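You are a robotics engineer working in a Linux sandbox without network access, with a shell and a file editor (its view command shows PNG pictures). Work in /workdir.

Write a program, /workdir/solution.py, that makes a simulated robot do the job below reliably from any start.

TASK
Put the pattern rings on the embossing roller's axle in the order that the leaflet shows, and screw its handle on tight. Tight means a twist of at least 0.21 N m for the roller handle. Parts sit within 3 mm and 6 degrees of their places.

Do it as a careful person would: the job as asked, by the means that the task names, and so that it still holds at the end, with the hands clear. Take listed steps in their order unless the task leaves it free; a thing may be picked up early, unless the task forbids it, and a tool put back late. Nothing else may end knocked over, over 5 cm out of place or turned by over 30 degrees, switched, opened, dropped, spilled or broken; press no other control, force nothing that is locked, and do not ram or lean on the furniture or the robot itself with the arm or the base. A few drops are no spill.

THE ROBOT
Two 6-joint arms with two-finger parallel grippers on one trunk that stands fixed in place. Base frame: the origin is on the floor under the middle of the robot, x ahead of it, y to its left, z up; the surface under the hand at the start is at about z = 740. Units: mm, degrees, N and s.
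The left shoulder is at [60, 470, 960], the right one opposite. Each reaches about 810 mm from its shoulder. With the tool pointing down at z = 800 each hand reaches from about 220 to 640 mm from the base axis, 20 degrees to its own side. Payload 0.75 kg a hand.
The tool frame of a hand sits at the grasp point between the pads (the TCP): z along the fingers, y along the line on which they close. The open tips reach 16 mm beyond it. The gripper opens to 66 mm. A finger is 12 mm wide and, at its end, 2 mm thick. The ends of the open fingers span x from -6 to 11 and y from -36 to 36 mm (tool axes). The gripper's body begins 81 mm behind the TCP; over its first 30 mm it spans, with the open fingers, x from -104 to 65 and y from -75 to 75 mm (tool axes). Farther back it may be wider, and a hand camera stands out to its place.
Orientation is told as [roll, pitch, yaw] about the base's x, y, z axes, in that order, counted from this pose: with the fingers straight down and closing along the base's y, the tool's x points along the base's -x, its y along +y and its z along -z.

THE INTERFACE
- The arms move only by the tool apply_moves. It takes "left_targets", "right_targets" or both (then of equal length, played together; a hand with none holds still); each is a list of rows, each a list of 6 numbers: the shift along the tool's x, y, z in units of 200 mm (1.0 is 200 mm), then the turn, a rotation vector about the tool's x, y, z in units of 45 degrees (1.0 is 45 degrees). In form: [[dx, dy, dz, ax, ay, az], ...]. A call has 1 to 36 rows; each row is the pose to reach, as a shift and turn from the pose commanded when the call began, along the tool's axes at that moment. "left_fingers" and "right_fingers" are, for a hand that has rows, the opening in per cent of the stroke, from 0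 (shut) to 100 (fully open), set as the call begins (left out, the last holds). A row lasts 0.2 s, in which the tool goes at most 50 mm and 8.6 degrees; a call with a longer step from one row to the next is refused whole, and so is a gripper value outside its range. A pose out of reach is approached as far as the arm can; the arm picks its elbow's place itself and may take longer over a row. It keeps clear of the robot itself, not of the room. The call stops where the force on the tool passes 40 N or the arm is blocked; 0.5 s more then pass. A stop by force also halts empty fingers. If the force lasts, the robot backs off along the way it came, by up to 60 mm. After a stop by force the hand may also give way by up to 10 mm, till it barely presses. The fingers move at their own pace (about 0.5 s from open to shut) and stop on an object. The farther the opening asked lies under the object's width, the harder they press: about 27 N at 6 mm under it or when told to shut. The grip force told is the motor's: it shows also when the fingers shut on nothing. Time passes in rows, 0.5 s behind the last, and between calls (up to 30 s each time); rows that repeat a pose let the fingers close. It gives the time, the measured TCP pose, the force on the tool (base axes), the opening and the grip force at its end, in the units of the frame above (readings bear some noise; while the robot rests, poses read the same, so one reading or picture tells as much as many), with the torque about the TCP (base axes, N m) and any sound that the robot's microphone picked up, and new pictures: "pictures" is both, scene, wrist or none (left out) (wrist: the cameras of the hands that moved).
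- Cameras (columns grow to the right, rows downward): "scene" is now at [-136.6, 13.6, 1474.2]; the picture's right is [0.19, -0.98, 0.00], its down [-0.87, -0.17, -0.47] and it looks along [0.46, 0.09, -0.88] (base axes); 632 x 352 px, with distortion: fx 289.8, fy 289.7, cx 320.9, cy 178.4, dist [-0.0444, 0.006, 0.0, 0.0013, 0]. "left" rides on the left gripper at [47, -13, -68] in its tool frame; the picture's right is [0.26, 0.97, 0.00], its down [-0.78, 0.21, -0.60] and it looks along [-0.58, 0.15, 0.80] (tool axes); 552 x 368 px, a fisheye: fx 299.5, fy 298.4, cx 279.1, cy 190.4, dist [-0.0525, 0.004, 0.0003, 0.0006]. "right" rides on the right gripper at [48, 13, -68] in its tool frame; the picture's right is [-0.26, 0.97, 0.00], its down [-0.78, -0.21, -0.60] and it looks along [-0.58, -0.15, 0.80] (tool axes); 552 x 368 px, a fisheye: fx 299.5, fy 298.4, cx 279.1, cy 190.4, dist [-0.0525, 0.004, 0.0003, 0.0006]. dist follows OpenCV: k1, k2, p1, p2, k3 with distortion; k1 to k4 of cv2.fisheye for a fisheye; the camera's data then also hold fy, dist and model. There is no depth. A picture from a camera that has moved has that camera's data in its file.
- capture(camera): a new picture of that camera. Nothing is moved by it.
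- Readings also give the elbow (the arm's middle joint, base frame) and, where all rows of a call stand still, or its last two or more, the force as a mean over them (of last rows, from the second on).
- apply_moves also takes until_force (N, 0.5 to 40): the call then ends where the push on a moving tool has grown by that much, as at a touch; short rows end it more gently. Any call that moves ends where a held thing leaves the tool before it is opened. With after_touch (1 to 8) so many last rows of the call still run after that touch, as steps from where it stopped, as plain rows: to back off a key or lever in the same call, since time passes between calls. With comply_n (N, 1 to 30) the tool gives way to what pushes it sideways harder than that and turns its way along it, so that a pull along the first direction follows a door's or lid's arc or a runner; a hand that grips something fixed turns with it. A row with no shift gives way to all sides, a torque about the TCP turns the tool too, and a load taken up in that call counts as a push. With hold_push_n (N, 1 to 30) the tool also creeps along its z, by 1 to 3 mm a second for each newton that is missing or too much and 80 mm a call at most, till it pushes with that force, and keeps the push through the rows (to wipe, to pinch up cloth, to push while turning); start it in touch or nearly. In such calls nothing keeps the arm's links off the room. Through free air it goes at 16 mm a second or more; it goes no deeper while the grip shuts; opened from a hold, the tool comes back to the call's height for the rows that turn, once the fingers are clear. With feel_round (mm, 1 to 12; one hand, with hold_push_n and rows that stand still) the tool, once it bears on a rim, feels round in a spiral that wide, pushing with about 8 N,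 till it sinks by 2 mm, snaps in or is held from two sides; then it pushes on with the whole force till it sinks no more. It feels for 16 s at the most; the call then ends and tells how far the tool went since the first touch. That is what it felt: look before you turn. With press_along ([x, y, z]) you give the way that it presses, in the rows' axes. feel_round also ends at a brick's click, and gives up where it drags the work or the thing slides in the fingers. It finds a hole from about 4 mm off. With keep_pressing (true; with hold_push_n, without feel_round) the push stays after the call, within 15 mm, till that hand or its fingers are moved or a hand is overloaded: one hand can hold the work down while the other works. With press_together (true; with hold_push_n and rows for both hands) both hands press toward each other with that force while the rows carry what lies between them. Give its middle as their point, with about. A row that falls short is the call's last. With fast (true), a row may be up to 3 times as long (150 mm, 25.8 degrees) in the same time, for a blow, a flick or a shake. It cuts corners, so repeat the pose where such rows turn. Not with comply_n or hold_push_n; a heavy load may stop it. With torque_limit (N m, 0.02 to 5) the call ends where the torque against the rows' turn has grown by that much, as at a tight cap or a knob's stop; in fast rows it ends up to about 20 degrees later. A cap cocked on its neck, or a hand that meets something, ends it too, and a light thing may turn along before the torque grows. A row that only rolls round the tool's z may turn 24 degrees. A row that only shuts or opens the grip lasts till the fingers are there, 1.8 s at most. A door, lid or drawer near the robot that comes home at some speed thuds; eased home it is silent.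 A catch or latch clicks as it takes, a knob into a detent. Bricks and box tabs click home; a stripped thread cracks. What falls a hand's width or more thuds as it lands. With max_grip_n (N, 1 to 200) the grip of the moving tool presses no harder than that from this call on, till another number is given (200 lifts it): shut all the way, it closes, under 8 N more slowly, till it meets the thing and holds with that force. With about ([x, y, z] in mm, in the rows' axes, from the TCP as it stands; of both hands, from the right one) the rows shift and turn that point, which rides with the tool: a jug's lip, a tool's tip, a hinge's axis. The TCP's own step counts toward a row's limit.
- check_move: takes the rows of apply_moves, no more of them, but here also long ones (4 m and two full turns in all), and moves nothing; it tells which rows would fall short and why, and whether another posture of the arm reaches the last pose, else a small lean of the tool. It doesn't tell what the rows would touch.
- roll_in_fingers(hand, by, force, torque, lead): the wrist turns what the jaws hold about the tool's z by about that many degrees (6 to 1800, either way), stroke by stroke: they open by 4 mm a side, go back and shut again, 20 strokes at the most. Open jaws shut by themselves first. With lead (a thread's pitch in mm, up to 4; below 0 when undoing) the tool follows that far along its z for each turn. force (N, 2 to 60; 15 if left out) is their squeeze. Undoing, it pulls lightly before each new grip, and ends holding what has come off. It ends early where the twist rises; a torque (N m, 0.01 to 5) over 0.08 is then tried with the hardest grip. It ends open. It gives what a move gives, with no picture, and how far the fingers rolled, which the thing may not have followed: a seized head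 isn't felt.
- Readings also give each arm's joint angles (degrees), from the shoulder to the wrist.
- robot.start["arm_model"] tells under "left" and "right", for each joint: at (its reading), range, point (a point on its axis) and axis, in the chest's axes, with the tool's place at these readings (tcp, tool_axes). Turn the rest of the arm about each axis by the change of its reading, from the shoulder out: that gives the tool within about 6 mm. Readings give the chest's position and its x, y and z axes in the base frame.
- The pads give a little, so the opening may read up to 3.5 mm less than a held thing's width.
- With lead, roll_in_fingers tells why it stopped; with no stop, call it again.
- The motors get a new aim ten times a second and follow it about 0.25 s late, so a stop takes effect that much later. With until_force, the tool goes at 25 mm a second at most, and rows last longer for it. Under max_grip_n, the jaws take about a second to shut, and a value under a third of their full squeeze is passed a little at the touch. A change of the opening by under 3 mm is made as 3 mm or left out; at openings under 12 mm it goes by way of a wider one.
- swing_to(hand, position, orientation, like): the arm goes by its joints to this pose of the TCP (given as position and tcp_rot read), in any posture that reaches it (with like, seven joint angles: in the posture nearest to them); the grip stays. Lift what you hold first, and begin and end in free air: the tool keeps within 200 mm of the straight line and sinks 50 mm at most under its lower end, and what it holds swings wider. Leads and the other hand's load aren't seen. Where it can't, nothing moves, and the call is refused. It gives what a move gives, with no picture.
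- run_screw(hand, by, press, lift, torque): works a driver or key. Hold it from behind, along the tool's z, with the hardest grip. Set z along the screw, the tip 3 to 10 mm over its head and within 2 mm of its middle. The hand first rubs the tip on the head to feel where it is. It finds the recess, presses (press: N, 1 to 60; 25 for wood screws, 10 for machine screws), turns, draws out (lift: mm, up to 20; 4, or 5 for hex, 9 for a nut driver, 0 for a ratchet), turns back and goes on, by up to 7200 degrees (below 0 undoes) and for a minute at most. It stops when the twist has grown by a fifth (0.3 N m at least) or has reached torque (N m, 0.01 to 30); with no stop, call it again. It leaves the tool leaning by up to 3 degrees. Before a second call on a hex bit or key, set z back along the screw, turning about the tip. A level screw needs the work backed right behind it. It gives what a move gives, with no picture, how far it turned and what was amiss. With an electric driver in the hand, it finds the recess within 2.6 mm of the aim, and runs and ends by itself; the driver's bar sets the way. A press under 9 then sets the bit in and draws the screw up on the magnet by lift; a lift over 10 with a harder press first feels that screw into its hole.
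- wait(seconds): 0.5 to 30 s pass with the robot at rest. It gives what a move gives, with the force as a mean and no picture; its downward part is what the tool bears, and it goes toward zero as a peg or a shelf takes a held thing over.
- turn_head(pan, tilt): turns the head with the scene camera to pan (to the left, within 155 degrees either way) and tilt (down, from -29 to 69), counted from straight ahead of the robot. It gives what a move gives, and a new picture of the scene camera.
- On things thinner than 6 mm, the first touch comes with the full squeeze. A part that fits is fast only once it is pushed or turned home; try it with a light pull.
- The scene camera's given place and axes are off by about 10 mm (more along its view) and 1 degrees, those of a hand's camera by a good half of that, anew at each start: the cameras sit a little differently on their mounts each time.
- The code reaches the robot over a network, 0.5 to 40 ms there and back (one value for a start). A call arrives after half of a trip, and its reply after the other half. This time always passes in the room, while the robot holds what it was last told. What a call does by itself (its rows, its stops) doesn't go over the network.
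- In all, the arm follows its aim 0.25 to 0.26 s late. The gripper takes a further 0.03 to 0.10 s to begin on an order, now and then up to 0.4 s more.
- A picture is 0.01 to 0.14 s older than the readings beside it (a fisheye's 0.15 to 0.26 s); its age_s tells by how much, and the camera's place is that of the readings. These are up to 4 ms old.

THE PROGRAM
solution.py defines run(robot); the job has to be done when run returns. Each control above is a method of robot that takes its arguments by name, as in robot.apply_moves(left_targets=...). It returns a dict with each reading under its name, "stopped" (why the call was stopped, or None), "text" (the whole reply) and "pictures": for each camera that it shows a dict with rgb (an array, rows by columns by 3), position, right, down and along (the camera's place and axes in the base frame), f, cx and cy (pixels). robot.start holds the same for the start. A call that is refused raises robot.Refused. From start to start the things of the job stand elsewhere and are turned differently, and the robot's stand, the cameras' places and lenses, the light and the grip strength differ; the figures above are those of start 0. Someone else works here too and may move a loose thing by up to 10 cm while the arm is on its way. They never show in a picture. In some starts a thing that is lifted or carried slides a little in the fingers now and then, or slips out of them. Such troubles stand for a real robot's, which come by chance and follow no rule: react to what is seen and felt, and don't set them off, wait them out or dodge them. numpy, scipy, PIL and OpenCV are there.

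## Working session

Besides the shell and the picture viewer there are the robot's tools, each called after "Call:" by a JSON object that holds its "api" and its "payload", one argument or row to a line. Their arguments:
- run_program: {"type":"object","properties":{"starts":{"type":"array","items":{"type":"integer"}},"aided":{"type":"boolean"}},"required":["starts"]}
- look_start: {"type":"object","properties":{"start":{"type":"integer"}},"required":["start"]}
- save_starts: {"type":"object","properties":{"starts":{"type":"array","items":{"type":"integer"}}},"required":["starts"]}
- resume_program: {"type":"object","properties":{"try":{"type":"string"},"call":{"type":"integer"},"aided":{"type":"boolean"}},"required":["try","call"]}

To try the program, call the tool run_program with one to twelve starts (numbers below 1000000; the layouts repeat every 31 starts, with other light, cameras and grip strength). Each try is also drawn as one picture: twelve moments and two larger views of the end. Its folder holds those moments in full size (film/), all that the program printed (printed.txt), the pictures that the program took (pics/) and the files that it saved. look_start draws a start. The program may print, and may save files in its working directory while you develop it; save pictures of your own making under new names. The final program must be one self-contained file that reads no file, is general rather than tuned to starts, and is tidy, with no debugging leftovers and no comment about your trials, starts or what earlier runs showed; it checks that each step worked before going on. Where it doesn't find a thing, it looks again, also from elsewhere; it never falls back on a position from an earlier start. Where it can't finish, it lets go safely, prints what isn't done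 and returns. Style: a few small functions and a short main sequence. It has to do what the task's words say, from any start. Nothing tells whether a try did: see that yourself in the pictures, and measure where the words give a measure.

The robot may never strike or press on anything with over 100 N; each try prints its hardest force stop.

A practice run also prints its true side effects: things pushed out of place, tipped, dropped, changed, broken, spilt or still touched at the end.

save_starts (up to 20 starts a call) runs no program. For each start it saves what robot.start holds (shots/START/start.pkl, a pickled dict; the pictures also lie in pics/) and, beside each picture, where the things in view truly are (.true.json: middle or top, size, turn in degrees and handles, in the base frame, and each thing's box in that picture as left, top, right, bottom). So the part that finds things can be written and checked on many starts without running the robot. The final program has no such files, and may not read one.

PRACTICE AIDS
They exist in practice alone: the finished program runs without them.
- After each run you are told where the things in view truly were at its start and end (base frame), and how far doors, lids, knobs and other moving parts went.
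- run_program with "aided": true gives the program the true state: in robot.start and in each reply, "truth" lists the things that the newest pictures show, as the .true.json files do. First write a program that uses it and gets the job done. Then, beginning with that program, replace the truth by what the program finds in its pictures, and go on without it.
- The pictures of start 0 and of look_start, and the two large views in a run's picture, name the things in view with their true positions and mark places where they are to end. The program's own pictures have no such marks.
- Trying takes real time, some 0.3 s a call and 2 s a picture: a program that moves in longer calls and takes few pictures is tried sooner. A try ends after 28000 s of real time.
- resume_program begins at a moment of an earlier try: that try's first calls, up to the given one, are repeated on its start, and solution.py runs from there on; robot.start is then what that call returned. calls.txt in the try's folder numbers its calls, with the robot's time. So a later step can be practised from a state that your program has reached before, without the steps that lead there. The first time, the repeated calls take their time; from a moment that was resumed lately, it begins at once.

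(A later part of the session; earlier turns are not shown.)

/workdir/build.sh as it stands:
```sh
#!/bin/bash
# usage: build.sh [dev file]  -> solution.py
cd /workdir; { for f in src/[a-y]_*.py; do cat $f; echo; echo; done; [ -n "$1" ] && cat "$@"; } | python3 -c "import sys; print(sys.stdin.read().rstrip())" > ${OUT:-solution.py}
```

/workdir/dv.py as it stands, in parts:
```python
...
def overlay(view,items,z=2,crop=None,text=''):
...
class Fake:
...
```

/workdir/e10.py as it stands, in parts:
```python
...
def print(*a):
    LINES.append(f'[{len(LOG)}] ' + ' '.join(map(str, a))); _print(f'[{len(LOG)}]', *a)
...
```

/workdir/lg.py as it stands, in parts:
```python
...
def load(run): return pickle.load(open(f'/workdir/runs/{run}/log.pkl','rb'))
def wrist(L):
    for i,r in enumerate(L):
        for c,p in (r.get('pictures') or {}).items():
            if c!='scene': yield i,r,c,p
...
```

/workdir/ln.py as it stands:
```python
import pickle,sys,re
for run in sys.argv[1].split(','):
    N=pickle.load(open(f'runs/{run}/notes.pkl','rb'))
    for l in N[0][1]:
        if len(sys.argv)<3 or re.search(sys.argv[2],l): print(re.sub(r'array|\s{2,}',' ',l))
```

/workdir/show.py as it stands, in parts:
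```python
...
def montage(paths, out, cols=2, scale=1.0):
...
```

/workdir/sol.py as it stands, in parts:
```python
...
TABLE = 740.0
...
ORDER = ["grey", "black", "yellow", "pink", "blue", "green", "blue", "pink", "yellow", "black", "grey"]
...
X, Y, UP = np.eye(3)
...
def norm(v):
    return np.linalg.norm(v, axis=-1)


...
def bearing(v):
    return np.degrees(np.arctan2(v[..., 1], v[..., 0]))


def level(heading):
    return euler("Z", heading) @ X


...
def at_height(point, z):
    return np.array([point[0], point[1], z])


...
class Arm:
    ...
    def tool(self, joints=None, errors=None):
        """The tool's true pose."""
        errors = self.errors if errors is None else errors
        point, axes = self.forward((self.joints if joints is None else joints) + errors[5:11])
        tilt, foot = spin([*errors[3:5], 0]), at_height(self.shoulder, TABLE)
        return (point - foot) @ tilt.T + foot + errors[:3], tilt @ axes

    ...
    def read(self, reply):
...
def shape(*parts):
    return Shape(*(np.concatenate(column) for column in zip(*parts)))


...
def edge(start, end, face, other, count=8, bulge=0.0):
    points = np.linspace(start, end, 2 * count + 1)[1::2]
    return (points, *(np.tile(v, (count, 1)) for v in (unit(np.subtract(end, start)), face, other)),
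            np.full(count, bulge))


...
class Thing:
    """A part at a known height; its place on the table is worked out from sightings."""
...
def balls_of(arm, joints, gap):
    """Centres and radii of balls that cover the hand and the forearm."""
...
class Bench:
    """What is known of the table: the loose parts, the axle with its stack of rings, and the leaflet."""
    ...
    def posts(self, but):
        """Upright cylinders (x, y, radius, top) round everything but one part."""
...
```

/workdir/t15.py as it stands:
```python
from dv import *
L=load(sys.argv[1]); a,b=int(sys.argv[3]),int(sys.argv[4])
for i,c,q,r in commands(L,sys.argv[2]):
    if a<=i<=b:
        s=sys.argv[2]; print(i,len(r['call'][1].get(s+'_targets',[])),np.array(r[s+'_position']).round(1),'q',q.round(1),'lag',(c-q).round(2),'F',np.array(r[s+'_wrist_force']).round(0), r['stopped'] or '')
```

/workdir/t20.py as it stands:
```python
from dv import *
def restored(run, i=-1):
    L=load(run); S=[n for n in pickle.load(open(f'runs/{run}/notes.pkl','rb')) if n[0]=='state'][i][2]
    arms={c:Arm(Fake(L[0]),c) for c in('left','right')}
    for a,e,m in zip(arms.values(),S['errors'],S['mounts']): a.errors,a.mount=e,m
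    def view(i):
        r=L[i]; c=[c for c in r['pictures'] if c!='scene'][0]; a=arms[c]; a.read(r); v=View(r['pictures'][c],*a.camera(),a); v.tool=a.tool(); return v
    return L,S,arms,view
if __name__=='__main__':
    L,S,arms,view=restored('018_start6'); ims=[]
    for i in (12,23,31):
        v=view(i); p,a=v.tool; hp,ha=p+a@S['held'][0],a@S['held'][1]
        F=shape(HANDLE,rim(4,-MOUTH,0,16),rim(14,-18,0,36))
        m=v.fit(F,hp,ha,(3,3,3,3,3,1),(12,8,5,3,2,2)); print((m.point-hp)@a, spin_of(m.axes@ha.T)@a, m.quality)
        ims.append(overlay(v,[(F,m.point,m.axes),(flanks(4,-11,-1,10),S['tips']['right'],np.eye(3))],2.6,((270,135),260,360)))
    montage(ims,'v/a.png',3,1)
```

Call:
{"api": "run_program", "payload": {
  "starts": [0,12,14,5,23,24]
}}

```text
start 0: the program ran to its end; ended at 1454 s after 670 calls; force stops 0; side effects: rol flute1 is still touched; picture: runs/024_start0/film.png
truly, at the start (base frame, mm): guide ring middle [248.0, -30.0, 744.0], turned 56.0 degrees; spacer ring middle [493.0, -83.0, 745.0], turned -19.0 degrees; fluted ring middle [280.0, 200.0, 744.0], turned 54.0 degrees; ribbed ring middle [394.0, -234.0, 747.0], turned -13.0 degrees; beaded ring middle [385.0, 174.0, 745.0], turned -168.0 degrees; quilted ring middle [467.0, 38.0, 751.0], turned -54.0 degrees; beaded ring middle [361.0, -345.0, 745.0], turned -17.0 degrees; ribbed ring middle [376.0, -95.0, 747.0], turned 56.0 degrees; fluted ring middle [568.0, -341.0, 744.0], turned -38.0 degrees; spacer ring middle [350.0, 88.0, 745.0], turned 90.0 degrees; guide ring middle [471.0, -151.0, 744.0], turned -90.0 degrees; roller handle middle [684.0, -276.0, 754.0], turned 156.0 degrees; roller axle middle [440.0, -40.0, 845.0], turned -90.0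 degrees; leaflet middle [665.0, -2.0, 873.0], turned -91.0 degrees; short pillar middle [396.0, 410.0, 796.0], turned -90.0 degrees; long pillar middle [448.0, 410.0, 802.0], turned -90.0 degrees
truly, at the end (base frame, mm): guide ring middle [248.0, -30.0, 744.0], turned 56.0 degrees; spacer ring middle [493.0, -83.0, 745.0], turned -19.0 degrees; fluted ring middle [441.0, -40.0, 825.0], turned 74.0 degrees; ribbed ring middle [394.0, -234.0, 747.0], turned -13.0 degrees; beaded ring middle [385.0, 174.0, 745.0], turned -168.0 degrees; quilted ring middle [467.0, 38.0, 751.0], turned -54.0 degrees; beaded ring middle [361.0, -345.0, 745.0], turned -17.0 degrees; ribbed ring middle [376.0, -95.0, 747.0], turned 56.0 degrees; fluted ring middle [440.0, -41.0, 834.0], turned 144.0 degrees; guide ring middle [441.0, -40.0, 806.0], turned -49.0 degrees; roller handle middle [684.0, -276.0, 754.0], turned 156.0 degrees; roller axle middle [440.0, -40.0, 845.0], turned -90.0 degrees; leaflet middle [665.0, -2.0, 873.0], turned -91.0 degrees; pink macaron box inner wall middle [362.0, -438.0, 741.0], turned to 0.0 degrees (shut 90.0, open 0.0); pink macaron box wall top middle [362.0, -465.0, 741.0], turned to -0.0 degrees (shut 90.0, open 0.0); pink macaron box right front ear middle [266.0, -491.0, 741.0], turned to -0.0 degrees (shut 90.0, open 0.0)
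truly, parts that move: pink macaron box inner wall turns from 90 (shut) to 0 (open) degrees: 0 at the start, 0 to 0 on the way, 0 at the end; pink macaron box wall top turns from 90 (shut) to 0 (open) degrees: -0 at the start, -0 to -0 on the way, -0 at the end; pink macaron box right front ear turns from 90 (shut) to 0 (open) degrees: -0 at the start, -0 to -0 on the way, -0 at the end; pink macaron box front wall turns from 90 (shut) to 0 (open) degrees: -0 at the start, -0 to -0 on the way, -0 at the end; pink macaron box left front ear turns from 90 (shut) to 0 (open) degrees: -0 at the start, -0 to -0 on the way, -0 at the end
[33] 12 [442.5 -40.  942. ] [ 135.    37.5 -202. ]
[79] Trying again: the hand met something on its way down
[173] Trying again: the left hand was stopped: stopped in row 3 (left hand): the held thing left the tool; the commanded pose is now the measured one
[239] Trying again: the hand met something on its way down
[309] Trying again: the hand met something on its way down
[379] Trying again: the hand met something on its way down
[452] Trying again: the hand met something on its way down
[525] Trying again: the hand met something on its way down
[599] Trying again: the hand met something on its way down
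[671] Trying again: the hand met something on its way down
[671] Traceback (most recent call last):
  File "solution.py", line 1149, in run
    try: f(Spy(robot))
         ~^^^^^^^^^^^^
  File "solution.py", line 1199, in run
    for _ in ORDER: persist(b, add_ring)
                    ~~~~~~~^^^^^^^^^^^^^
  File "solution.py", line 1128, in persist
    raise Trouble("too many attempts failed")
<run_path>.Trouble: too many attempts failed

start 12: the program ran to its end; ended at 1323 s after 645 calls; force stops 5, the hardest at 40 N; side effects: none; picture: runs/024_start12/film.png
truly, at the start (base frame, mm): guide ring middle [466.0, 242.0, 744.0], turned -179.0 degrees; spacer ring middle [379.0, -75.0, 745.0], turned -3.0 degrees; fluted ring middle [482.0, 133.0, 744.0], turned 118.0 degrees; ribbed ring middle [531.0, -195.0, 747.0], turned -90.0 degrees; beaded ring middle [582.0, 115.0, 745.0], turned -123.0 degrees; quilted ring middle [316.0, 192.0, 751.0], turned -154.0 degrees; beaded ring middle [354.0, -271.0, 745.0], turned 24.0 degrees; ribbed ring middle [339.0, 48.0, 747.0], turned 132.0 degrees; fluted ring middle [514.0, -97.0, 744.0], turned -114.0 degrees; spacer ring middle [405.0, 173.0, 745.0], turned -99.0 degrees; guide ring middle [553.0, 16.0, 744.0], turned 172.0 degrees; roller handle middle [649.0, -219.0, 754.0], turned -170.0 degrees; roller axle middle [490.0, 10.0, 845.0], turned -90.0 degrees; sugar rose middle [342.0, 460.0, 781.0], turned -90.0 degrees; pink macaron box inner wall middle [412.0, -388.0, 741.0], turned to 0.0 degrees (shut 90.0, open 0.0); short pillar middle [446.0, 460.0, 796.0], turned -90.0 degrees
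truly, at the end (base frame, mm): guide ring middle [490.0, 10.0, 806.0], turned 172.0 degrees; spacer ring middle [490.0, 9.0, 816.0], turned -14.0 degrees; fluted ring middle [490.0, 9.0, 906.0], turned 111.0 degrees; ribbed ring middle [490.0, 9.0, 894.0], turned -92.0 degrees; beaded ring middle [490.0, 9.0, 849.0], turned -171.0 degrees; quilted ring middle [490.0, 9.0, 865.0], turned 177.0 degrees; beaded ring middle [490.0, 9.0, 881.0], turned 16.0 degrees; ribbed ring middle [490.0, 9.0, 837.0], turned 88.0 degrees; fluted ring middle [490.0, 9.0, 825.0], turned -134.0 degrees; spacer ring middle [490.0, 10.0, 915.0], turned -118.0 degrees; guide ring middle [553.0, 16.0, 744.0], turned 172.0 degrees; roller handle middle [649.0, -219.0, 754.0], turned -170.0 degrees; roller axle middle [490.0, 10.0, 845.0], turned -91.0 degrees; leaflet middle [742.0, 64.0, 873.0], turned -89.0 degrees; pink macaron box right front ear middle [316.0, -441.0, 741.0], turned to -0.0 degrees (shut 90.0, open 0.0); pink macaron box wall top middle [412.0, -415.0, 741.0], turned to -0.0 degrees (shut 90.0, open 0.0)
truly, parts that move: pink macaron box inner wall turns from 90 (shut) to 0 (open) degrees: 0 at the start, 0 to 0 on the way, 0 at the end; pink macaron box right front ear turns from 90 (shut) to 0 (open) degrees: -0 at the start, -0 to -0 on the way, -0 at the end; pink macaron box wall top turns from 90 (shut) to 0 (open) degrees: -0 at the start, -0 to -0 on the way, -0 at the end; pink macaron box front wall turns from 90 (shut) to 0 (open) degrees: -0 at the start, -0 to -0 on the way, -0 at the end; pink macaron box left front ear turns from 90 (shut) to 0 (open) degrees: -0 at the start, -0 to -0 on the way, -0 at the end
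[33] 12 [487.5  15.  942. ] [ 157.5   55.  -202. ]
[154] Trying again: the blue part is not where it was
[332] Trying again: the left hand was stopped: stopped in row 7 (left hand): the force on the tool passed its limit at 40 N (the readings are from after the stop); the commanded pose is now the measured one
[379] Trying again: the left hand was stopped: stopped in row 7 (left hand): the force on the tool passed its limit at 40 N (the readings are from after the stop); the commanded pose is now the measured one
[381] Trying again: the left hand was stopped: stopped in row 3 (left hand): the force on the tool passed its limit at 40 N (the readings are from after the stop); the commanded pose is now the measured one
[438] Trying again: the hand met something on its way down
[485] Trying again: the left hand was stopped: stopped in row 8 (left hand): the force on the tool passed its limit at 40 N (the readings are from after the stop); the commanded pose is now the measured one
[542] Trying again: the hand met something on its way down
[587] Trying again: the left hand was stopped: stopped in row 7 (left hand): the force on the tool passed its limit at 40 N (the readings are from after the stop); the commanded pose is now the measured one
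[646] Trying again: the hand met something on its way down
[646] Traceback (most recent call last):
  File "solution.py", line 1149, in run
    try: f(Spy(robot))
         ~^^^^^^^^^^^^
  File "solution.py", line 1199, in run
    for _ in ORDER: persist(b, add_ring)
                    ~~~~~~~^^^^^^^^^^^^^
  File "solution.py", line 1128, in persist
    raise Trouble("too many attempts failed")
<run_path>.Trouble: too many attempts failed

start 14: the program ran to its end; ended at 1074 s after 469 calls; force stops 0; side effects: none; picture: runs/024_start14/film.png
truly, at the start (base frame, mm): guide ring middle [614.0, 311.0, 744.0], turned -30.0 degrees; spacer ring middle [352.0, -139.0, 745.0], turned -179.0 degrees; fluted ring middle [463.0, 205.0, 744.0], turned 154.0 degrees; ribbed ring middle [465.0, 118.0, 747.0], turned -70.0 degrees; beaded ring middle [361.0, 346.0, 745.0], turned 106.0 degrees; quilted ring middle [635.0, 43.0, 751.0], turned -169.0 degrees; beaded ring middle [547.0, -213.0, 745.0], turned -37.0 degrees; ribbed ring middle [347.0, 47.0, 747.0], turned 120.0 degrees; fluted ring middle [382.0, -47.0, 744.0], turned -134.0 degrees; spacer ring middle [605.0, 388.0, 745.0], turned 111.0 degrees; guide ring middle [485.0, -108.0, 744.0], turned 2.0 degrees; roller handle middle [655.0, -156.0, 754.0], turned 65.0 degrees; roller axle middle [540.0, 110.0, 845.0], turned -90.0 degrees; pink macaron box inner wall middle [462.0, -288.0, 741.0], turned to 0.0 degrees (shut 90.0, open 0.0); pink macaron box wall top middle [462.0, -315.0, 741.0], turned to -0.0 degrees (shut 90.0, open 0.0); pink macaron box right front ear middle [366.0, -341.0, 741.0], turned to -0.0 degrees (shut 90.0, open 0.0)
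truly, at the end (base frame, mm): guide ring middle [541.0, 110.0, 806.0], turned -35.0 degrees; fluted ring middle [463.0, 205.0, 744.0], turned 154.0 degrees; ribbed ring middle [541.0, 110.0, 837.0], turned -96.0 degrees; beaded ring middle [541.0, 110.0, 850.0], turned 122.0 degrees; quilted ring middle [635.0, 43.0, 751.0], turned -169.0 degrees; beaded ring middle [547.0, -213.0, 745.0], turned -37.0 degrees; ribbed ring middle [347.0, 47.0, 747.0], turned 120.0 degrees; fluted ring middle [541.0, 110.0, 825.0], turned -112.0 degrees; spacer ring middle [605.0, 388.0, 745.0], turned 111.0 degrees; guide ring middle [485.0, -108.0, 744.0], turned 2.0 degrees; roller handle middle [655.0, -156.0, 754.0], turned 65.0 degrees; roller axle middle [540.0, 110.0, 845.0], turned -90.0 degrees; leaflet middle [791.0, 110.0, 873.0], turned -90.0 degrees; pink macaron box right side middle [366.0, -443.0, 741.0], turned to -0.0 degrees (shut 90.0, open 0.0); pink macaron box right front ear middle [366.0, -341.0, 741.0], turned to -0.0 degrees (shut 90.0, open 0.0); pink macaron box right back ear middle [367.0, -544.0, 741.0], turned to 0.0 degrees (shut 90.0, open 0.0)
truly, parts that move: pink macaron box inner wall turns from 90 (shut) to 0 (open) degrees: 0 at the start, 0 to 0 on the way, 0 at the end; pink macaron box wall top turns from 90 (shut) to 0 (open) degrees: -0 at the start, -0 to -0 on the way, -0 at the end; pink macaron box right front ear turns from 90 (shut) to 0 (open) degrees: -0 at the start, -0 to -0 on the way, -0 at the end; pink macaron box right side turns from 90 (shut) to 0 (open) degrees: -0 at the start, -0 to -0 on the way, -0 at the end; pink macaron box right back ear turns from 90 (shut) to 0 (open) degrees: 0 at the start, 0 to 0 on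 the way, 0 at the end; pink macaron box front wall turns from 90 (shut) to 0 (open) degrees: -0 at the start, -0 to -0 on the way, -0 at the end
[33] 12 [545.  107.5 942. ] [ 157.5   -2.5 -202. ]
[170] Trying again: the hand has no way to the part's place
[214] Trying again: the hand has no way to the part's place
[256] Trying again: the hand has no way to the part's place
[298] Trying again: the hand has no way to the part's place
[342] Trying again: the hand has no way to the part's place
[384] Trying again: the hand has no way to the part's place
[426] Trying again: the hand has no way to the part's place
[470] Trying again: the hand has no way to the part's place
[470] Traceback (most recent call last):
  File "solution.py", line 1149, in run
    try: f(Spy(robot))
         ~^^^^^^^^^^^^
  File "solution.py", line 1199, in run
    for _ in ORDER: persist(b, add_ring)
                    ~~~~~~~^^^^^^^^^^^^^
  File "solution.py", line 1128, in persist
    raise Trouble("too many attempts failed")
<run_path>.Trouble: too many attempts failed

start 5: the program ran to its end; ended at 804 s after 467 calls; force stops 0; side effects: rol handle is still touched; picture: runs/024_start5/film.png
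truly, at the start (base frame, mm): guide ring middle [257.0, 31.0, 744.0], turned -13.0 degrees; spacer ring middle [352.0, -57.0, 745.0], turned 150.0 degrees; fluted ring middle [522.0, -59.0, 744.0], turned -45.0 degrees; ribbed ring middle [423.0, -52.0, 747.0], turned -174.0 degrees; beaded ring middle [500.0, 252.0, 745.0], turned 32.0 degrees; quilted ring middle [497.0, 129.0, 751.0], turned 171.0 degrees; beaded ring middle [310.0, -237.0, 745.0], turned 147.0 degrees; ribbed ring middle [407.0, 236.0, 747.0], turned 39.0 degrees; fluted ring middle [425.0, -180.0, 744.0], turned -75.0 degrees; spacer ring middle [593.0, 314.0, 745.0], turned 177.0 degrees; guide ring middle [276.0, 203.0, 744.0], turned -118.0 degrees; roller handle middle [450.0, -270.0, 754.0], turned -60.0 degrees; roller axle middle [440.0, 60.0, 845.0], turned -90.0 degrees; pink macaron box inner wall middle [362.0, -338.0, 741.0], turned to 0.0 degrees (shut 90.0, open 0.0); pink macaron box wall top middle [362.0, -365.0, 741.0], turned to -0.0 degrees (shut 90.0, open 0.0); pink macaron box front wall middle [362.0, -392.0, 741.0], turned to -0.0 degrees (shut 90.0, open 0.0)
truly, at the end (base frame, mm): guide ring middle [440.0, 61.0, 806.0], turned -56.0 degrees; fluted ring middle [441.0, 60.0, 825.0], turned -33.0 degrees; ribbed ring middle [441.0, 60.0, 837.0], turned -157.0 degrees; beaded ring middle [440.0, 60.0, 849.0], turned 25.0 degrees; quilted ring middle [441.0, 60.0, 865.0], turned 178.0 degrees; beaded ring middle [440.0, 60.0, 881.0], turned -94.0 degrees; ribbed ring middle [440.0, 60.0, 894.0], turned 42.0 degrees; fluted ring middle [440.0, 60.0, 906.0], turned -28.0 degrees; spacer ring middle [440.0, 60.0, 915.0], turned 147.0 degrees; guide ring middle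 [440.0, 60.0, 925.0], turned -84.0 degrees; roller handle middle [351.0, -62.0, 1037.0], turned 80.0 degrees; heart topper middle [344.0, 535.0, 796.0], turned -90.0 degrees; sugar rose middle [292.0, 510.0, 781.0], turned -90.0 degrees; roller axle middle [440.0, 60.0, 845.0], turned -90.0 degrees; short pillar middle [396.0, 510.0, 796.0], turned -90.0 degrees; sugar rose middle [292.0, 560.0, 781.0], turned -90.0 degrees
truly, parts that move: pink macaron box inner wall turns from 90 (shut) to 0 (open) degrees: 0 at the start, 0 to 0 on the way, 0 at the end; pink macaron box wall top turns from 90 (shut) to 0 (open) degrees: -0 at the start, -0 to -0 on the way, -0 at the end; pink macaron box front wall turns from 90 (shut) to 0 (open) degrees: -0 at the start, -0 to -0 on the way, -0 at the end; pink macaron box right front ear turns from 90 (shut) to 0 (open) degrees: -0 at the start, -0 to -0 on the way, -0 at the end; pink macaron box left front ear turns from 90 (shut) to 0 (open) degrees: -0 at the start, -0 to -0 on the way, -0 at the end
[33] 12 [442.5  65.  942. ] [ 160.    0. -202.]
[137] Trying again: the pink part has moved
[280] Trying again: the hand met something on its way down
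[446] Trying again: it found no way there; nothing moved
[448] Trying again: row 1 steps farther than a row can; nothing moved
[450] Trying again: row 1 steps farther than a row can; nothing moved
[452] Trying again: row 1 steps farther than a row can; nothing moved
[454] Trying again: row 1 steps farther than a row can; nothing moved
[456] Trying again: row 1 steps farther than a row can; nothing moved
[458] Trying again: row 1 steps farther than a row can; nothing moved
[460] Trying again: row 1 steps farther than a row can; nothing moved
[460] Traceback (most recent call last):
  File "solution.py", line 1149, in run
    try: f(Spy(robot))
         ~^^^^^^^^^^^^
  File "solution.py", line 1201, in run
    persist(b, add_handle); clear_hands(b); print('done')
    ~~~~~~~^^^^^^^^^^^^^^^
  File "solution.py", line 1128, in persist
    raise Trouble("too many attempts failed")
<run_path>.Trouble: too many attempts failed

start 23: the program ran to its end; ended at 643 s after 404 calls; force stops 0; side effects: rol handle is still touched; picture: runs/024_start23/film.png
truly, at the start (base frame, mm): guide ring middle [337.0, 195.0, 744.0], turned 1.0 degrees; spacer ring middle [308.0, 74.0, 745.0], turned 164.0 degrees; fluted ring middle [245.0, -10.0, 744.0], turned 120.0 degrees; ribbed ring middle [411.0, -213.0, 747.0], turned -16.0 degrees; beaded ring middle [553.0, 255.0, 745.0], turned -156.0 degrees; quilted ring middle [345.0, -9.0, 751.0], turned -28.0 degrees; beaded ring middle [232.0, 107.0, 745.0], turned -23.0 degrees; ribbed ring middle [473.0, 115.0, 747.0], turned 100.0 degrees; fluted ring middle [456.0, -79.0, 744.0], turned -161.0 degrees; spacer ring middle [509.0, 15.0, 745.0], turned 109.0 degrees; guide ring middle [316.0, -217.0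, 744.0], turned -74.0 degrees; roller handle middle [456.0, -283.0, 754.0], turned -22.0 degrees; roller axle middle [440.0, 10.0, 845.0], turned -90.0 degrees; leaflet middle [667.0, -35.0, 873.0], turned -89.0 degrees; sugar rose middle [292.0, 460.0, 781.0], turned -90.0 degrees; short pillar middle [396.0, 460.0, 796.0], turned -90.0 degrees
truly, at the end (base frame, mm): guide ring middle [440.0, 10.0, 806.0], turned -20.0 degrees; spacer ring middle [440.0, 10.0, 816.0], turned 164.0 degrees; fluted ring middle [439.0, 10.0, 906.0], turned -176.0 degrees; ribbed ring middle [440.0, 10.0, 894.0], turned 30.0 degrees; beaded ring middle [440.0, 10.0, 849.0], turned -154.0 degrees; quilted ring middle [440.0, 10.0, 865.0], turned -34.0 degrees; beaded ring middle [440.0, 10.0, 881.0], turned 56.0 degrees; ribbed ring middle [440.0, 10.0, 837.0], turned 90.0 degrees; fluted ring middle [439.0, 10.0, 825.0], turned -172.0 degrees; spacer ring middle [440.0, 10.0, 915.0], turned 133.0 degrees; guide ring middle [440.0, 10.0, 925.0], turned -38.0 degrees; roller handle middle [348.0, -109.0, 1035.0], turned 27.0 degrees; heart topper middle [344.0, 485.0, 796.0], turned -90.0 degrees; sugar rose middle [292.0, 460.0, 781.0], turned -90.0 degrees; short pillar middle [396.0, 460.0, 796.0], turned -90.0 degrees; sugar rose middle [292.0, 510.0, 781.0], turned -90.0 degrees
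truly, parts that move: pink macaron box right front ear turns from 90 (shut) to 0 (open) degrees: -0 at the start, -0 to -0 on the way, -0 at the end; pink macaron box wall top turns from 90 (shut) to 0 (open) degrees: -0 at the start, -0 to -0 on the way, -0 at the end; pink macaron box inner wall turns from 90 (shut) to 0 (open) degrees: 0 at the start, 0 to 0 on the way, 0 at the end; pink macaron box front wall turns from 90 (shut) to 0 (open) degrees: -0 at the start, -0 to -0 on the way, -0 at the end; pink macaron box left front ear turns from 90 (shut) to 0 (open) degrees: -0 at the start, -0 to -0 on the way, -0 at the end
[33] 12 [437.5   5.  942. ] [ 135.  -45. -202.]
[106] Trying again: the yellow part is not where it was
[383] Trying again: it found no way there; nothing moved
[385] Trying again: row 1 steps farther than a row can; nothing moved
[387] Trying again: row 1 steps farther than a row can; nothing moved
[389] Trying again: row 1 steps farther than a row can; nothing moved
[391] Trying again: row 1 steps farther than a row can; nothing moved
[393] Trying again: row 1 steps farther than a row can; nothing moved
[395] Trying again: row 1 steps farther than a row can; nothing moved
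[397] Trying again: row 1 steps farther than a row can; nothing moved
[397] Traceback (most recent call last):
  File "solution.py", line 1149, in run
    try: f(Spy(robot))
         ~^^^^^^^^^^^^
  File "solution.py", line 1201, in run
    persist(b, add_handle); clear_hands(b); print('done')
    ~~~~~~~^^^^^^^^^^^^^^^
  File "solution.py", line 1128, in persist
    raise Trouble("too many attempts failed")
<run_path>.Trouble: too many attempts failed

start 24: the program ran to its end; ended at 1344 s after 631 calls; force stops 7, the hardest at 41 N; side effects: none; picture: runs/024_start24/film.png
truly, at the start (base frame, mm): guide ring middle [326.0, 142.0, 744.0], turned -78.0 degrees; spacer ring middle [251.0, 137.0, 745.0], turned 72.0 degrees; fluted ring middle [591.0, 224.0, 744.0], turned 86.0 degrees; ribbed ring middle [365.0, -300.0, 747.0], turned 38.0 degrees; beaded ring middle [499.0, -46.0, 745.0], turned -104.0 degrees; quilted ring middle [295.0, -27.0, 751.0], turned 157.0 degrees; beaded ring middle [374.0, -4.0, 745.0], turned 20.0 degrees; ribbed ring middle [433.0, 95.0, 747.0], turned -103.0 degrees; fluted ring middle [359.0, -105.0, 744.0], turned 99.0 degrees; spacer ring middle [475.0, -160.0, 745.0], turned 35.0 degrees; guide ring middle [269.0, -227.0, 744.0], turned 129.0 degrees; roller handle middle [545.0, -208.0, 754.0], turned 175.0 degrees; roller axle middle [440.0, -40.0, 845.0], turned -90.0 degrees; pink macaron box inner wall middle [362.0, -438.0, 741.0], turned to 0.0 degrees (shut 90.0, open 0.0); pink macaron box wall top middle [362.0, -465.0, 741.0], turned to -0.0 degrees (shut 90.0, open 0.0); pink macaron box front wall middle [362.0, -493.0, 741.0], turned to -0.0 degrees (shut 90.0, open 0.0)
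truly, at the end (base frame, mm): guide ring middle [439.0, -39.0, 806.0], turned -57.0 degrees; spacer ring middle [251.0, 137.0, 745.0], turned 72.0 degrees; fluted ring middle [591.0, 224.0, 744.0], turned 86.0 degrees; ribbed ring middle [365.0, -300.0, 747.0], turned 38.0 degrees; beaded ring middle [499.0, -47.0, 745.0], turned -104.0 degrees; quilted ring middle [439.0, -39.0, 866.0], turned -177.0 degrees; beaded ring middle [439.0, -39.0, 850.0], turned 17.0 degrees; ribbed ring middle [439.0, -39.0, 837.0], turned -73.0 degrees; fluted ring middle [439.0, -40.0, 825.0], turned 96.0 degrees; spacer ring middle [439.0, -39.0, 816.0], turned 81.0 degrees; guide ring middle [269.0, -227.0, 744.0], turned 129.0 degrees; roller handle middle [545.0, -208.0, 754.0], turned 175.0 degrees; roller axle middle [439.0, -39.0, 845.0], turned -90.0 degrees; leaflet middle [691.0, -40.0, 873.0], turned -90.0 degrees; heart topper middle [344.0, 435.0, 796.0], turned -90.0 degrees; sugar rose middle [292.0, 410.0, 781.0], turned -90.0 degrees
truly, parts that move: pink macaron box inner wall turns from 90 (shut) to 0 (open) degrees: 0 at the start, 0 to 0 on the way, 0 at the end; pink macaron box wall top turns from 90 (shut) to 0 (open) degrees: -0 at the start, -0 to -0 on the way, -0 at the end; pink macaron box front wall turns from 90 (shut) to 0 (open) degrees: -0 at the start, -0 to -0 on the way, -0 at the end; pink macaron box right front ear turns from 90 (shut) to 0 (open) degrees: -0 at the start, -0 to -0 on the way, -0 at the end
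[33] 12 [442.5 -42.5 942. ] [ 162.5   -2.5 -202. ]
[43] Trying again: the grey part has moved
[272] Trying again: the right hand was stopped: stopped in row 2 (right hand): the force on the tool passed its limit at 40 N (the readings are from after the stop); the commanded pose is now the measured one
[330] Trying again: the hand met something on its way down
[379] Trying again: the right hand was stopped: stopped in row 2 (right hand): the force on the tool passed its limit at 40 N (the readings are from after the stop); the commanded pose is now the measured one
[427] Trying again: the right hand was stopped: stopped in row 2 (right hand): the force on the tool passed its limit at 40 N (the readings are from after the stop); the commanded pose is now the measured one
[483] Trying again: the right hand was stopped: stopped in row 4 (right hand): the force on the tool passed its limit at 41 N (the readings are from after the stop); the commanded pose is now the measured one
[532] Trying again: the right hand was stopped: stopped in row 2 (right hand): the force on the tool passed its limit at 40 N (the readings are from after the stop); the commanded pose is now the measured one
[583] Trying again: the right hand was stopped: stopped in row 2 (right hand): the force on the tool passed its limit at 40 N (the readings are from after the stop); the commanded pose is now the measured one
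[632] Trying again: the right hand was stopped: stopped in row 2 (right hand): the force on the tool passed its limit at 40 N (the readings are from after the stop); the commanded pose is now the measured one
[632] Traceback (most recent call last):
  File "solution.py", line 1149, in run
    try: f(Spy(robot))
         ~^^^^^^^^^^^^
  File "solution.py", line 1199, in run
    for _ in ORDER: persist(b, add_ring)
                    ~~~~~~~^^^^^^^^^^^^^
  File "solution.py", line 1128, in persist
    raise Trouble("too many attempts failed")
<run_path>.Trouble: too many attempts failed
```

```bash
cd /workdir && python3 t15.py 024_start24 right 262 273 | cut -c1-190; python3 t15.py 024_start24 right 322 331 | cut -c1-190; python3 t15.py 024_start12 left 326 333 | cut -c1-190;  python3 t15.py 024_start12 left 430 439 | cut -c1-190; python3 ln.py 024_start24 pick_up; python3 - <<'E'
from t20 import *
ims=[]
for run,rng in (('024_start24',(262,273)),('024_start24',(322,331)),('024_start12',(322,333)),('024_start12',(430,439))):
    L=load(run)
    for i,r,c,p in wrist(L):
        if rng[0]<=i<=rng[1]:
            im=bgr(p); cv2.putText(im,f'{run} {i}',(3,15),0,.5,(0,0,255),1); ims.append(im)
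montage(ims[:6],'v/a.png',3,1)
E
```

```text
266 21 [503.9 -49.7 999.9] q [ 30.8  43.5  45.7  43.2  77.  -74.1] lag [ 0.23 -0.56 -0.72  0.27  0.16  0.05] F [-6. -4. -0.] 
267 8 [503.5 -52.3 805. ] q [ 30.8  55.3  61.   50.4  58.5 -95. ] lag [ 0.24 -0.32 -0.61  0.84 -0.45 -0.63] F [-8. -5.  3.] 
268 1 [503.6 -52.3 805. ] q [ 30.8  55.3  61.   50.4  58.5 -95. ] lag [ 0.24 -0.33 -0.57  0.85 -0.47 -0.64] F [-7. -4.  2.] 
269 3 [506.  -52.6 796.4] q [ 30.3  56.6  61.1  52.9  57.8 -96.3] lag [ 0.84  1.55 -1.03 -0.22 -1.52 -1.9 ] F [-16. -16.  23.] 
270 2 [506.3 -52.4 796.4] q [ 30.4  56.6  60.9  52.7  57.9 -96.3] lag [ 1.13  1.76 -1.01 -0.66 -1.89 -2.15] F [-16. -19.  26.] 
271 2 [507.3 -52.4 796.7] q [ 30.3  56.8  60.5  52.6  58.1 -96. ] lag [0. 0. 0. 0. 0. 0.] F [1. 1. 0.] stopped in row 2 (right hand): the force on the tool passed its limit at 40 N (the read
322 2 [510.4 -55.8 781.7] q [ 30.1  58.2  60.4  52.4  56.6 -97. ] lag [ 1.57  0.39  0.96 -0.68  0.18 -1.8 ] F [ 1. -2. 12.] 
323 2 [510.5 -56.  781.4] q [ 30.1  58.2  60.5  52.6  56.6 -97.1] lag [ 1.81  0.4   1.04 -0.86  0.24 -1.92] F [13.  4. 11.] 
324 2 [510.5 -56.1 781.5] q [ 30.1  58.1  60.7  52.8  56.4 -97.3] lag [ 1.98  0.5   0.9  -0.87  0.37 -1.84] F [13.  4. 12.] 
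325 2 [510.4 -56.3 781.5] q [ 30.1  58.   61.   52.9  56.2 -97.3] lag [ 2.08  0.69  0.53 -1.19  0.75 -1.92] F [15.  5. 12.] 
326 2 [510.3 -55.5 781.8] q [ 30.1  58.2  60.3  52.4  56.7 -97.8] lag [ 2.07  0.58  0.18 -0.87  0.5  -1.52] F [-0. -3. 10.] 
327 5 [514.2 -59.7 766.9] q [ 29.6  59.8  60.4  53.7  55.4 -99.1] lag [ 2.49  1.01 -0.43 -1.05  0.49 -1.08] F [ 5. -2. 12.] 
328 4 [514.4 -59.4 766.8] q [ 29.6  60.   59.9  53.4  55.7 -99. ] lag [ 2.49  0.95 -0.3  -1.08  0.47 -1.06] F [ 4. -2. 12.] 
329 4 [514.3 -59.6 766.5] q [ 29.6  60.   60.   53.3  55.7 -98.6] lag [ 2.49  1.07  0.44 -0.91  0.55 -1.52] F [ 6. -1. 13.] 
326 3 [458.3  52.6 943.4] q [45.2 25.4 83.2  5.2 38.1 -3.3] lag [-0.11 -2.08  0.01  0.36 -0.4  -0.29] F [ 7. -7. -1.] 
327 1 [458.2  52.6 943.5] q [45.2 25.4 83.2  5.2 38.1 -3.3] lag [-0.12 -2.06 -0.    0.37 -0.41 -0.3 ] F [ 6. -7. -1.] 
329 3 [ 457.4   52.3 1001.1] q [45.1 22.4 76.6  5.1 47.4 -3.3] lag [-0.05 -1.86 -1.18 -0.16  0.38  0.26] F [ 1. -2. -4.] 
330 7 [ 556.5   27.2 1007.4] q [ 33.4  42.4  47.5  35.8  56.1 -49.9] lag [-0.15 -0.56 -0.68  0.58 -0.2  -0.42] F [-10.   6.  -2.] 
331 8 [582.4  23.2 918.2] q [ 32.6  47.   60.2  54.1  36.  -64.3] lag [0. 0. 0. 0. 0. 0.] F [2. 0. 2.] stopped in row 7 (left hand): the force on the tool passed its limit at 40 N (the readi
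332 1 [582.1  23.7 918.4] q [ 32.5  47.   60.2  54.2  36.3 -64.7] lag [ 0.09  0.03 -0.01 -0.11 -0.29  0.41] F [ 2. -1.  2.] 
333 7 [ 574.4   23.9 1061.1] q [ 32.5  40.6  45.3  40.2  51.1 -46.5] lag [-0.17  1.63 -2.89 -0.84  1.09  2.33] F [-8.  6. -3.] 
430 2 [576.7  37.2 792.4] q [ 32.2  57.9  61.1  58.   32.7 -77.4] lag [ 2.28  0.59  1.01 -1.39  0.82 -1.93] F [13. -3. 11.] 
431 2 [576.5  37.4 792.1] q [ 32.2  57.9  61.   57.4  32.8 -76.4] lag [ 2.32  0.65  1.14 -1.01  0.8  -3.07] F [11. -4. 11.] 
432 2 [576.5  37.4 792.1] q [ 32.2  57.8  61.1  57.4  32.6 -76.4] lag [ 2.33  0.74  1.13 -1.05  0.93 -3.11] F [10. -5. 10.] 
433 2 [576.5  37.4 792.1] q [ 32.2  57.8  61.1  57.6  32.7 -76.6] lag [ 2.41  0.76  1.14 -1.34  0.91 -2.87] F [15. -7. 11.] 
434 2 [576.5  37.4 792.1] q [ 32.2  57.8  61.1  57.6  32.7 -76.6] lag [ 2.43  0.77  1.15 -1.47  0.91 -2.9 ] F [14. -4. 12.] 
435 6 [581.8  36.1 789.2] q [ 31.9  59.1  59.7  59.4  32.4 -78.6] lag [ 2.55  1.56  0.85 -1.36  0.02 -2.91] F [-3.  8. 20.] 
436 6 [582.1  36.9 788.9] q [ 32.   58.9  60.1  59.5  31.9 -77.8] lag [ 2.45  1.71  1.28 -1.46  0.19 -3.5 ] F [ 6.  1. 20.] 
437 6 [581.9  37.2 788.6] q [ 31.9  58.9  60.1  59.4  32.  -77.3] lag [ 2.44  1.7   1.23 -1.38  0.42 -4.06] F [ 6. -1. 18.] 
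438 1 [581.9  37.2 788.6] q [ 31.9  58.9  60.1  59.4  32.  -77.3] lag [ 2.44  1.7   1.23 -1.38  0.42 -4.06] F [ 7. -0. 20.] 
439 13 [ 576.7   36.9 1047.1] q [ 31.7  44.2  37.7  34.   60.3 -42.5] lag [-0.02 -0.16 -1.38  0.35  0.38 -0.08] F [-12.   8.  -4.] 
[94-102] pick_up ('grey', 'left', True, -7.8, 'lean', 35, 'shift',  ([-1.44, 1.24]), 'w', 54.0)
[118-128] pick_up ('black', 'right', True, -8.1, 'lean', 35, 'shift',  ([0. , 0.63]), 'w', 34.8)
[144-154] pick_up ('yellow', 'left', True, -8.5, 'lean', 35, 'shift',  ([0.52, 0.35]), 'w', 48.8)
[177-185] pick_up ('pink', 'left', True, -8.1, 'lean', 35, 'shift',  ([1.44, 1.99]), 'w', 46.8)
[208-217] pick_up ('blue', 'left', True, -8.6, 'lean', 35, 'shift',  ([ 0.71, -0.51]), 'w', 48.8)
[237-246] pick_up ('green', 'left', True, -8.5, 'lean', 35, 'shift',  ([-0.2 , 1.57]), 'w', 46.8)
```

View /workdir/v/a.png

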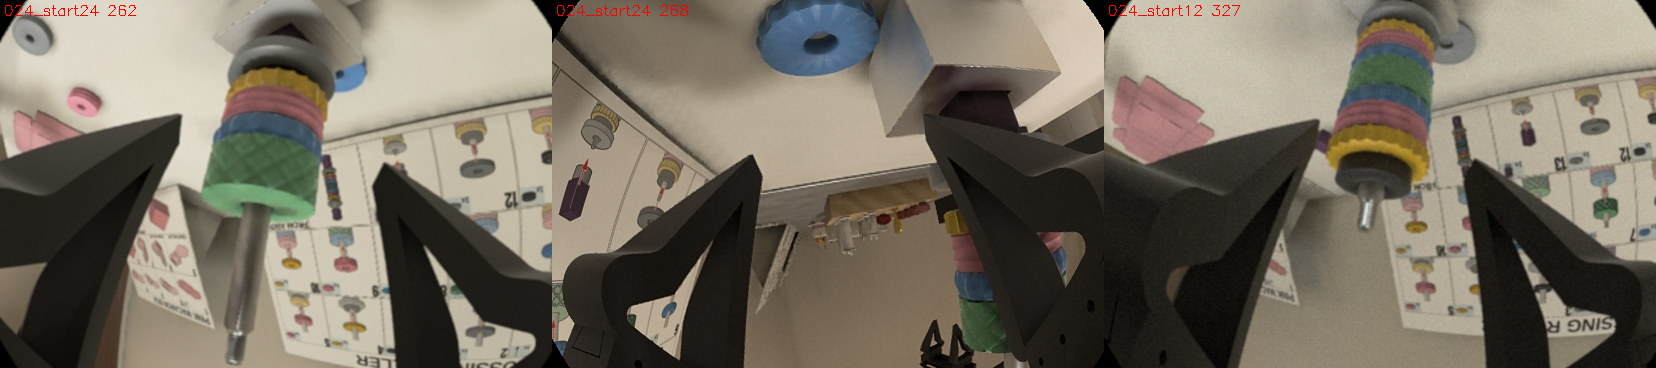

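```bash
cd /workdir && OUT=sol.py ./build.sh && cat > t23.py <<'E'
from t20 import *
def bench_of(run,i=0):
    L,S,arms,view=restored(run,i); b=Bench(Fake(L[0])); b.arms=list(arms.values()); b.axle,b.leaflet=S['axle'],S['leaflet']; b.parts=[Thing(*p) for p in S['parts']]
    return L,S,arms,view,b
if __name__=='__main__':
    for run,side,n,calls in (('024_start24','right',6,(268,269,271,322,329)),('024_start12','left',10,(331,430,437))):
        L,S,arms,view,b=bench_of(run); b.stack=ORDER[:n]; b.parts=[]; a=arms[side]
        for i in calls:
            a.read(L[i]); C,R=balls_of(a,a.joints,a.width); P=b.posts(None); p,ax=a.tool()
            g=np.hypot((norm(C[:,None,:2]-P[:,:2])-P[:,2]).clip(0),(C[:,2:]-P[:,3]).clip(0))-R[:,None]
            o=np.argsort(g.ravel())[:3]
            print(run,i,p-b.axle,round(bearing(ax[:,2])),round(np.degrees(np.arccos(-ax[2,2]))),a.width,[(((C[k//len(P)]-p)@ax).round().tolist(),k%len(P),g.ravel()[k].round(1)) for k in o])
    L,S,arms,view,b=bench_of('024_start24'); ims=[]
    def box(h,top):
        parts=[]
        for f,o in zip(level(np.arange(4)*90),level(np.arange(4)*90+90)):
            c=h*(f+o); parts+=[edge(c,c+top*UP,f,o,10),edge(c+top*UP,c+top*UP-2*h*o,f,UP,10),edge(c,c-2*h*o,f,f,10)]
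        return shape(*parts)
    for i in [i for i,r,c,p in wrist(L) if i in(268,) or 95<i<125][:3]+[268]:
        v=view(i); ims.append(overlay(v,[(box(30,46),at_height(b.axle,TABLE),np.eye(3))],1.4,None,str(i)))
    montage(ims,'v/a.png',2,1)
E
python3 t23.py
```

```text
024_start24 268 [  63.14  -12.83 -135.74] 103 45 60.0 [([-2.0, 33.0, 5.0], 1, 1.9), ([0.0, 31.0, 14.0], 1, 2.6), ([8.0, 32.0, 14.0], 0, 3.1)]
024_start24 269 [  65.56  -12.98 -144.18] 103 46 62.8 [([8.0, 33.0, 14.0], 0, -1.5), ([7.0, 35.0, 5.0], 0, 0.1), ([-0.0, 33.0, 14.0], 0, 0.9)]
024_start24 271 [  66.84  -12.83 -143.91] 103 46 66.0 [([8.0, 34.0, 14.0], 0, -1.5), ([7.0, 37.0, 5.0], 0, 0.3), ([-0.0, 34.0, 14.0], 0, 1.1)]
024_start24 322 [  69.93  -16.13 -158.95] 102 45 58.8 [([-2.0, 33.0, 5.0], 0, -3.5), ([-3.0, 35.0, -7.0], 0, -1.7), ([-0.0, 31.0, 14.0], 0, -1.5)]
024_start24 329 [  73.82  -19.83 -174.1 ] 101 45 58.8 [([-2.0, 33.0, 5.0], 0, -0.6), ([0.0, 31.0, 14.0], 0, 0.1), ([-3.0, 35.0, -7.0], 0, 0.5)]
024_start12 331 [ 82.58   5.01 -30.95] -68 53 65.9 [([0.0, -45.0, -28.0], 1, -0.8), ([-0.0, -51.0, -58.0], 2, 8.7), ([7.0, -39.0, -7.0], 1, 9.1)]
024_start12 430 [  75.96   19.73 -155.81] -70 46 64.3 [([7.0, -38.0, -7.0], 0, -5.6), ([0.0, -44.0, -28.0], 1, -3.7), ([7.0, -36.0, 5.0], 0, -3.5)]
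024_start12 437 [  81.02   19.44 -159.57] -69 47 64.5 [([7.0, -38.0, -7.0], 0, -4.8), ([-3.0, -38.0, -7.0], 0, -1.1), ([-0.0, -50.0, -58.0], 1, -1.1)]
```

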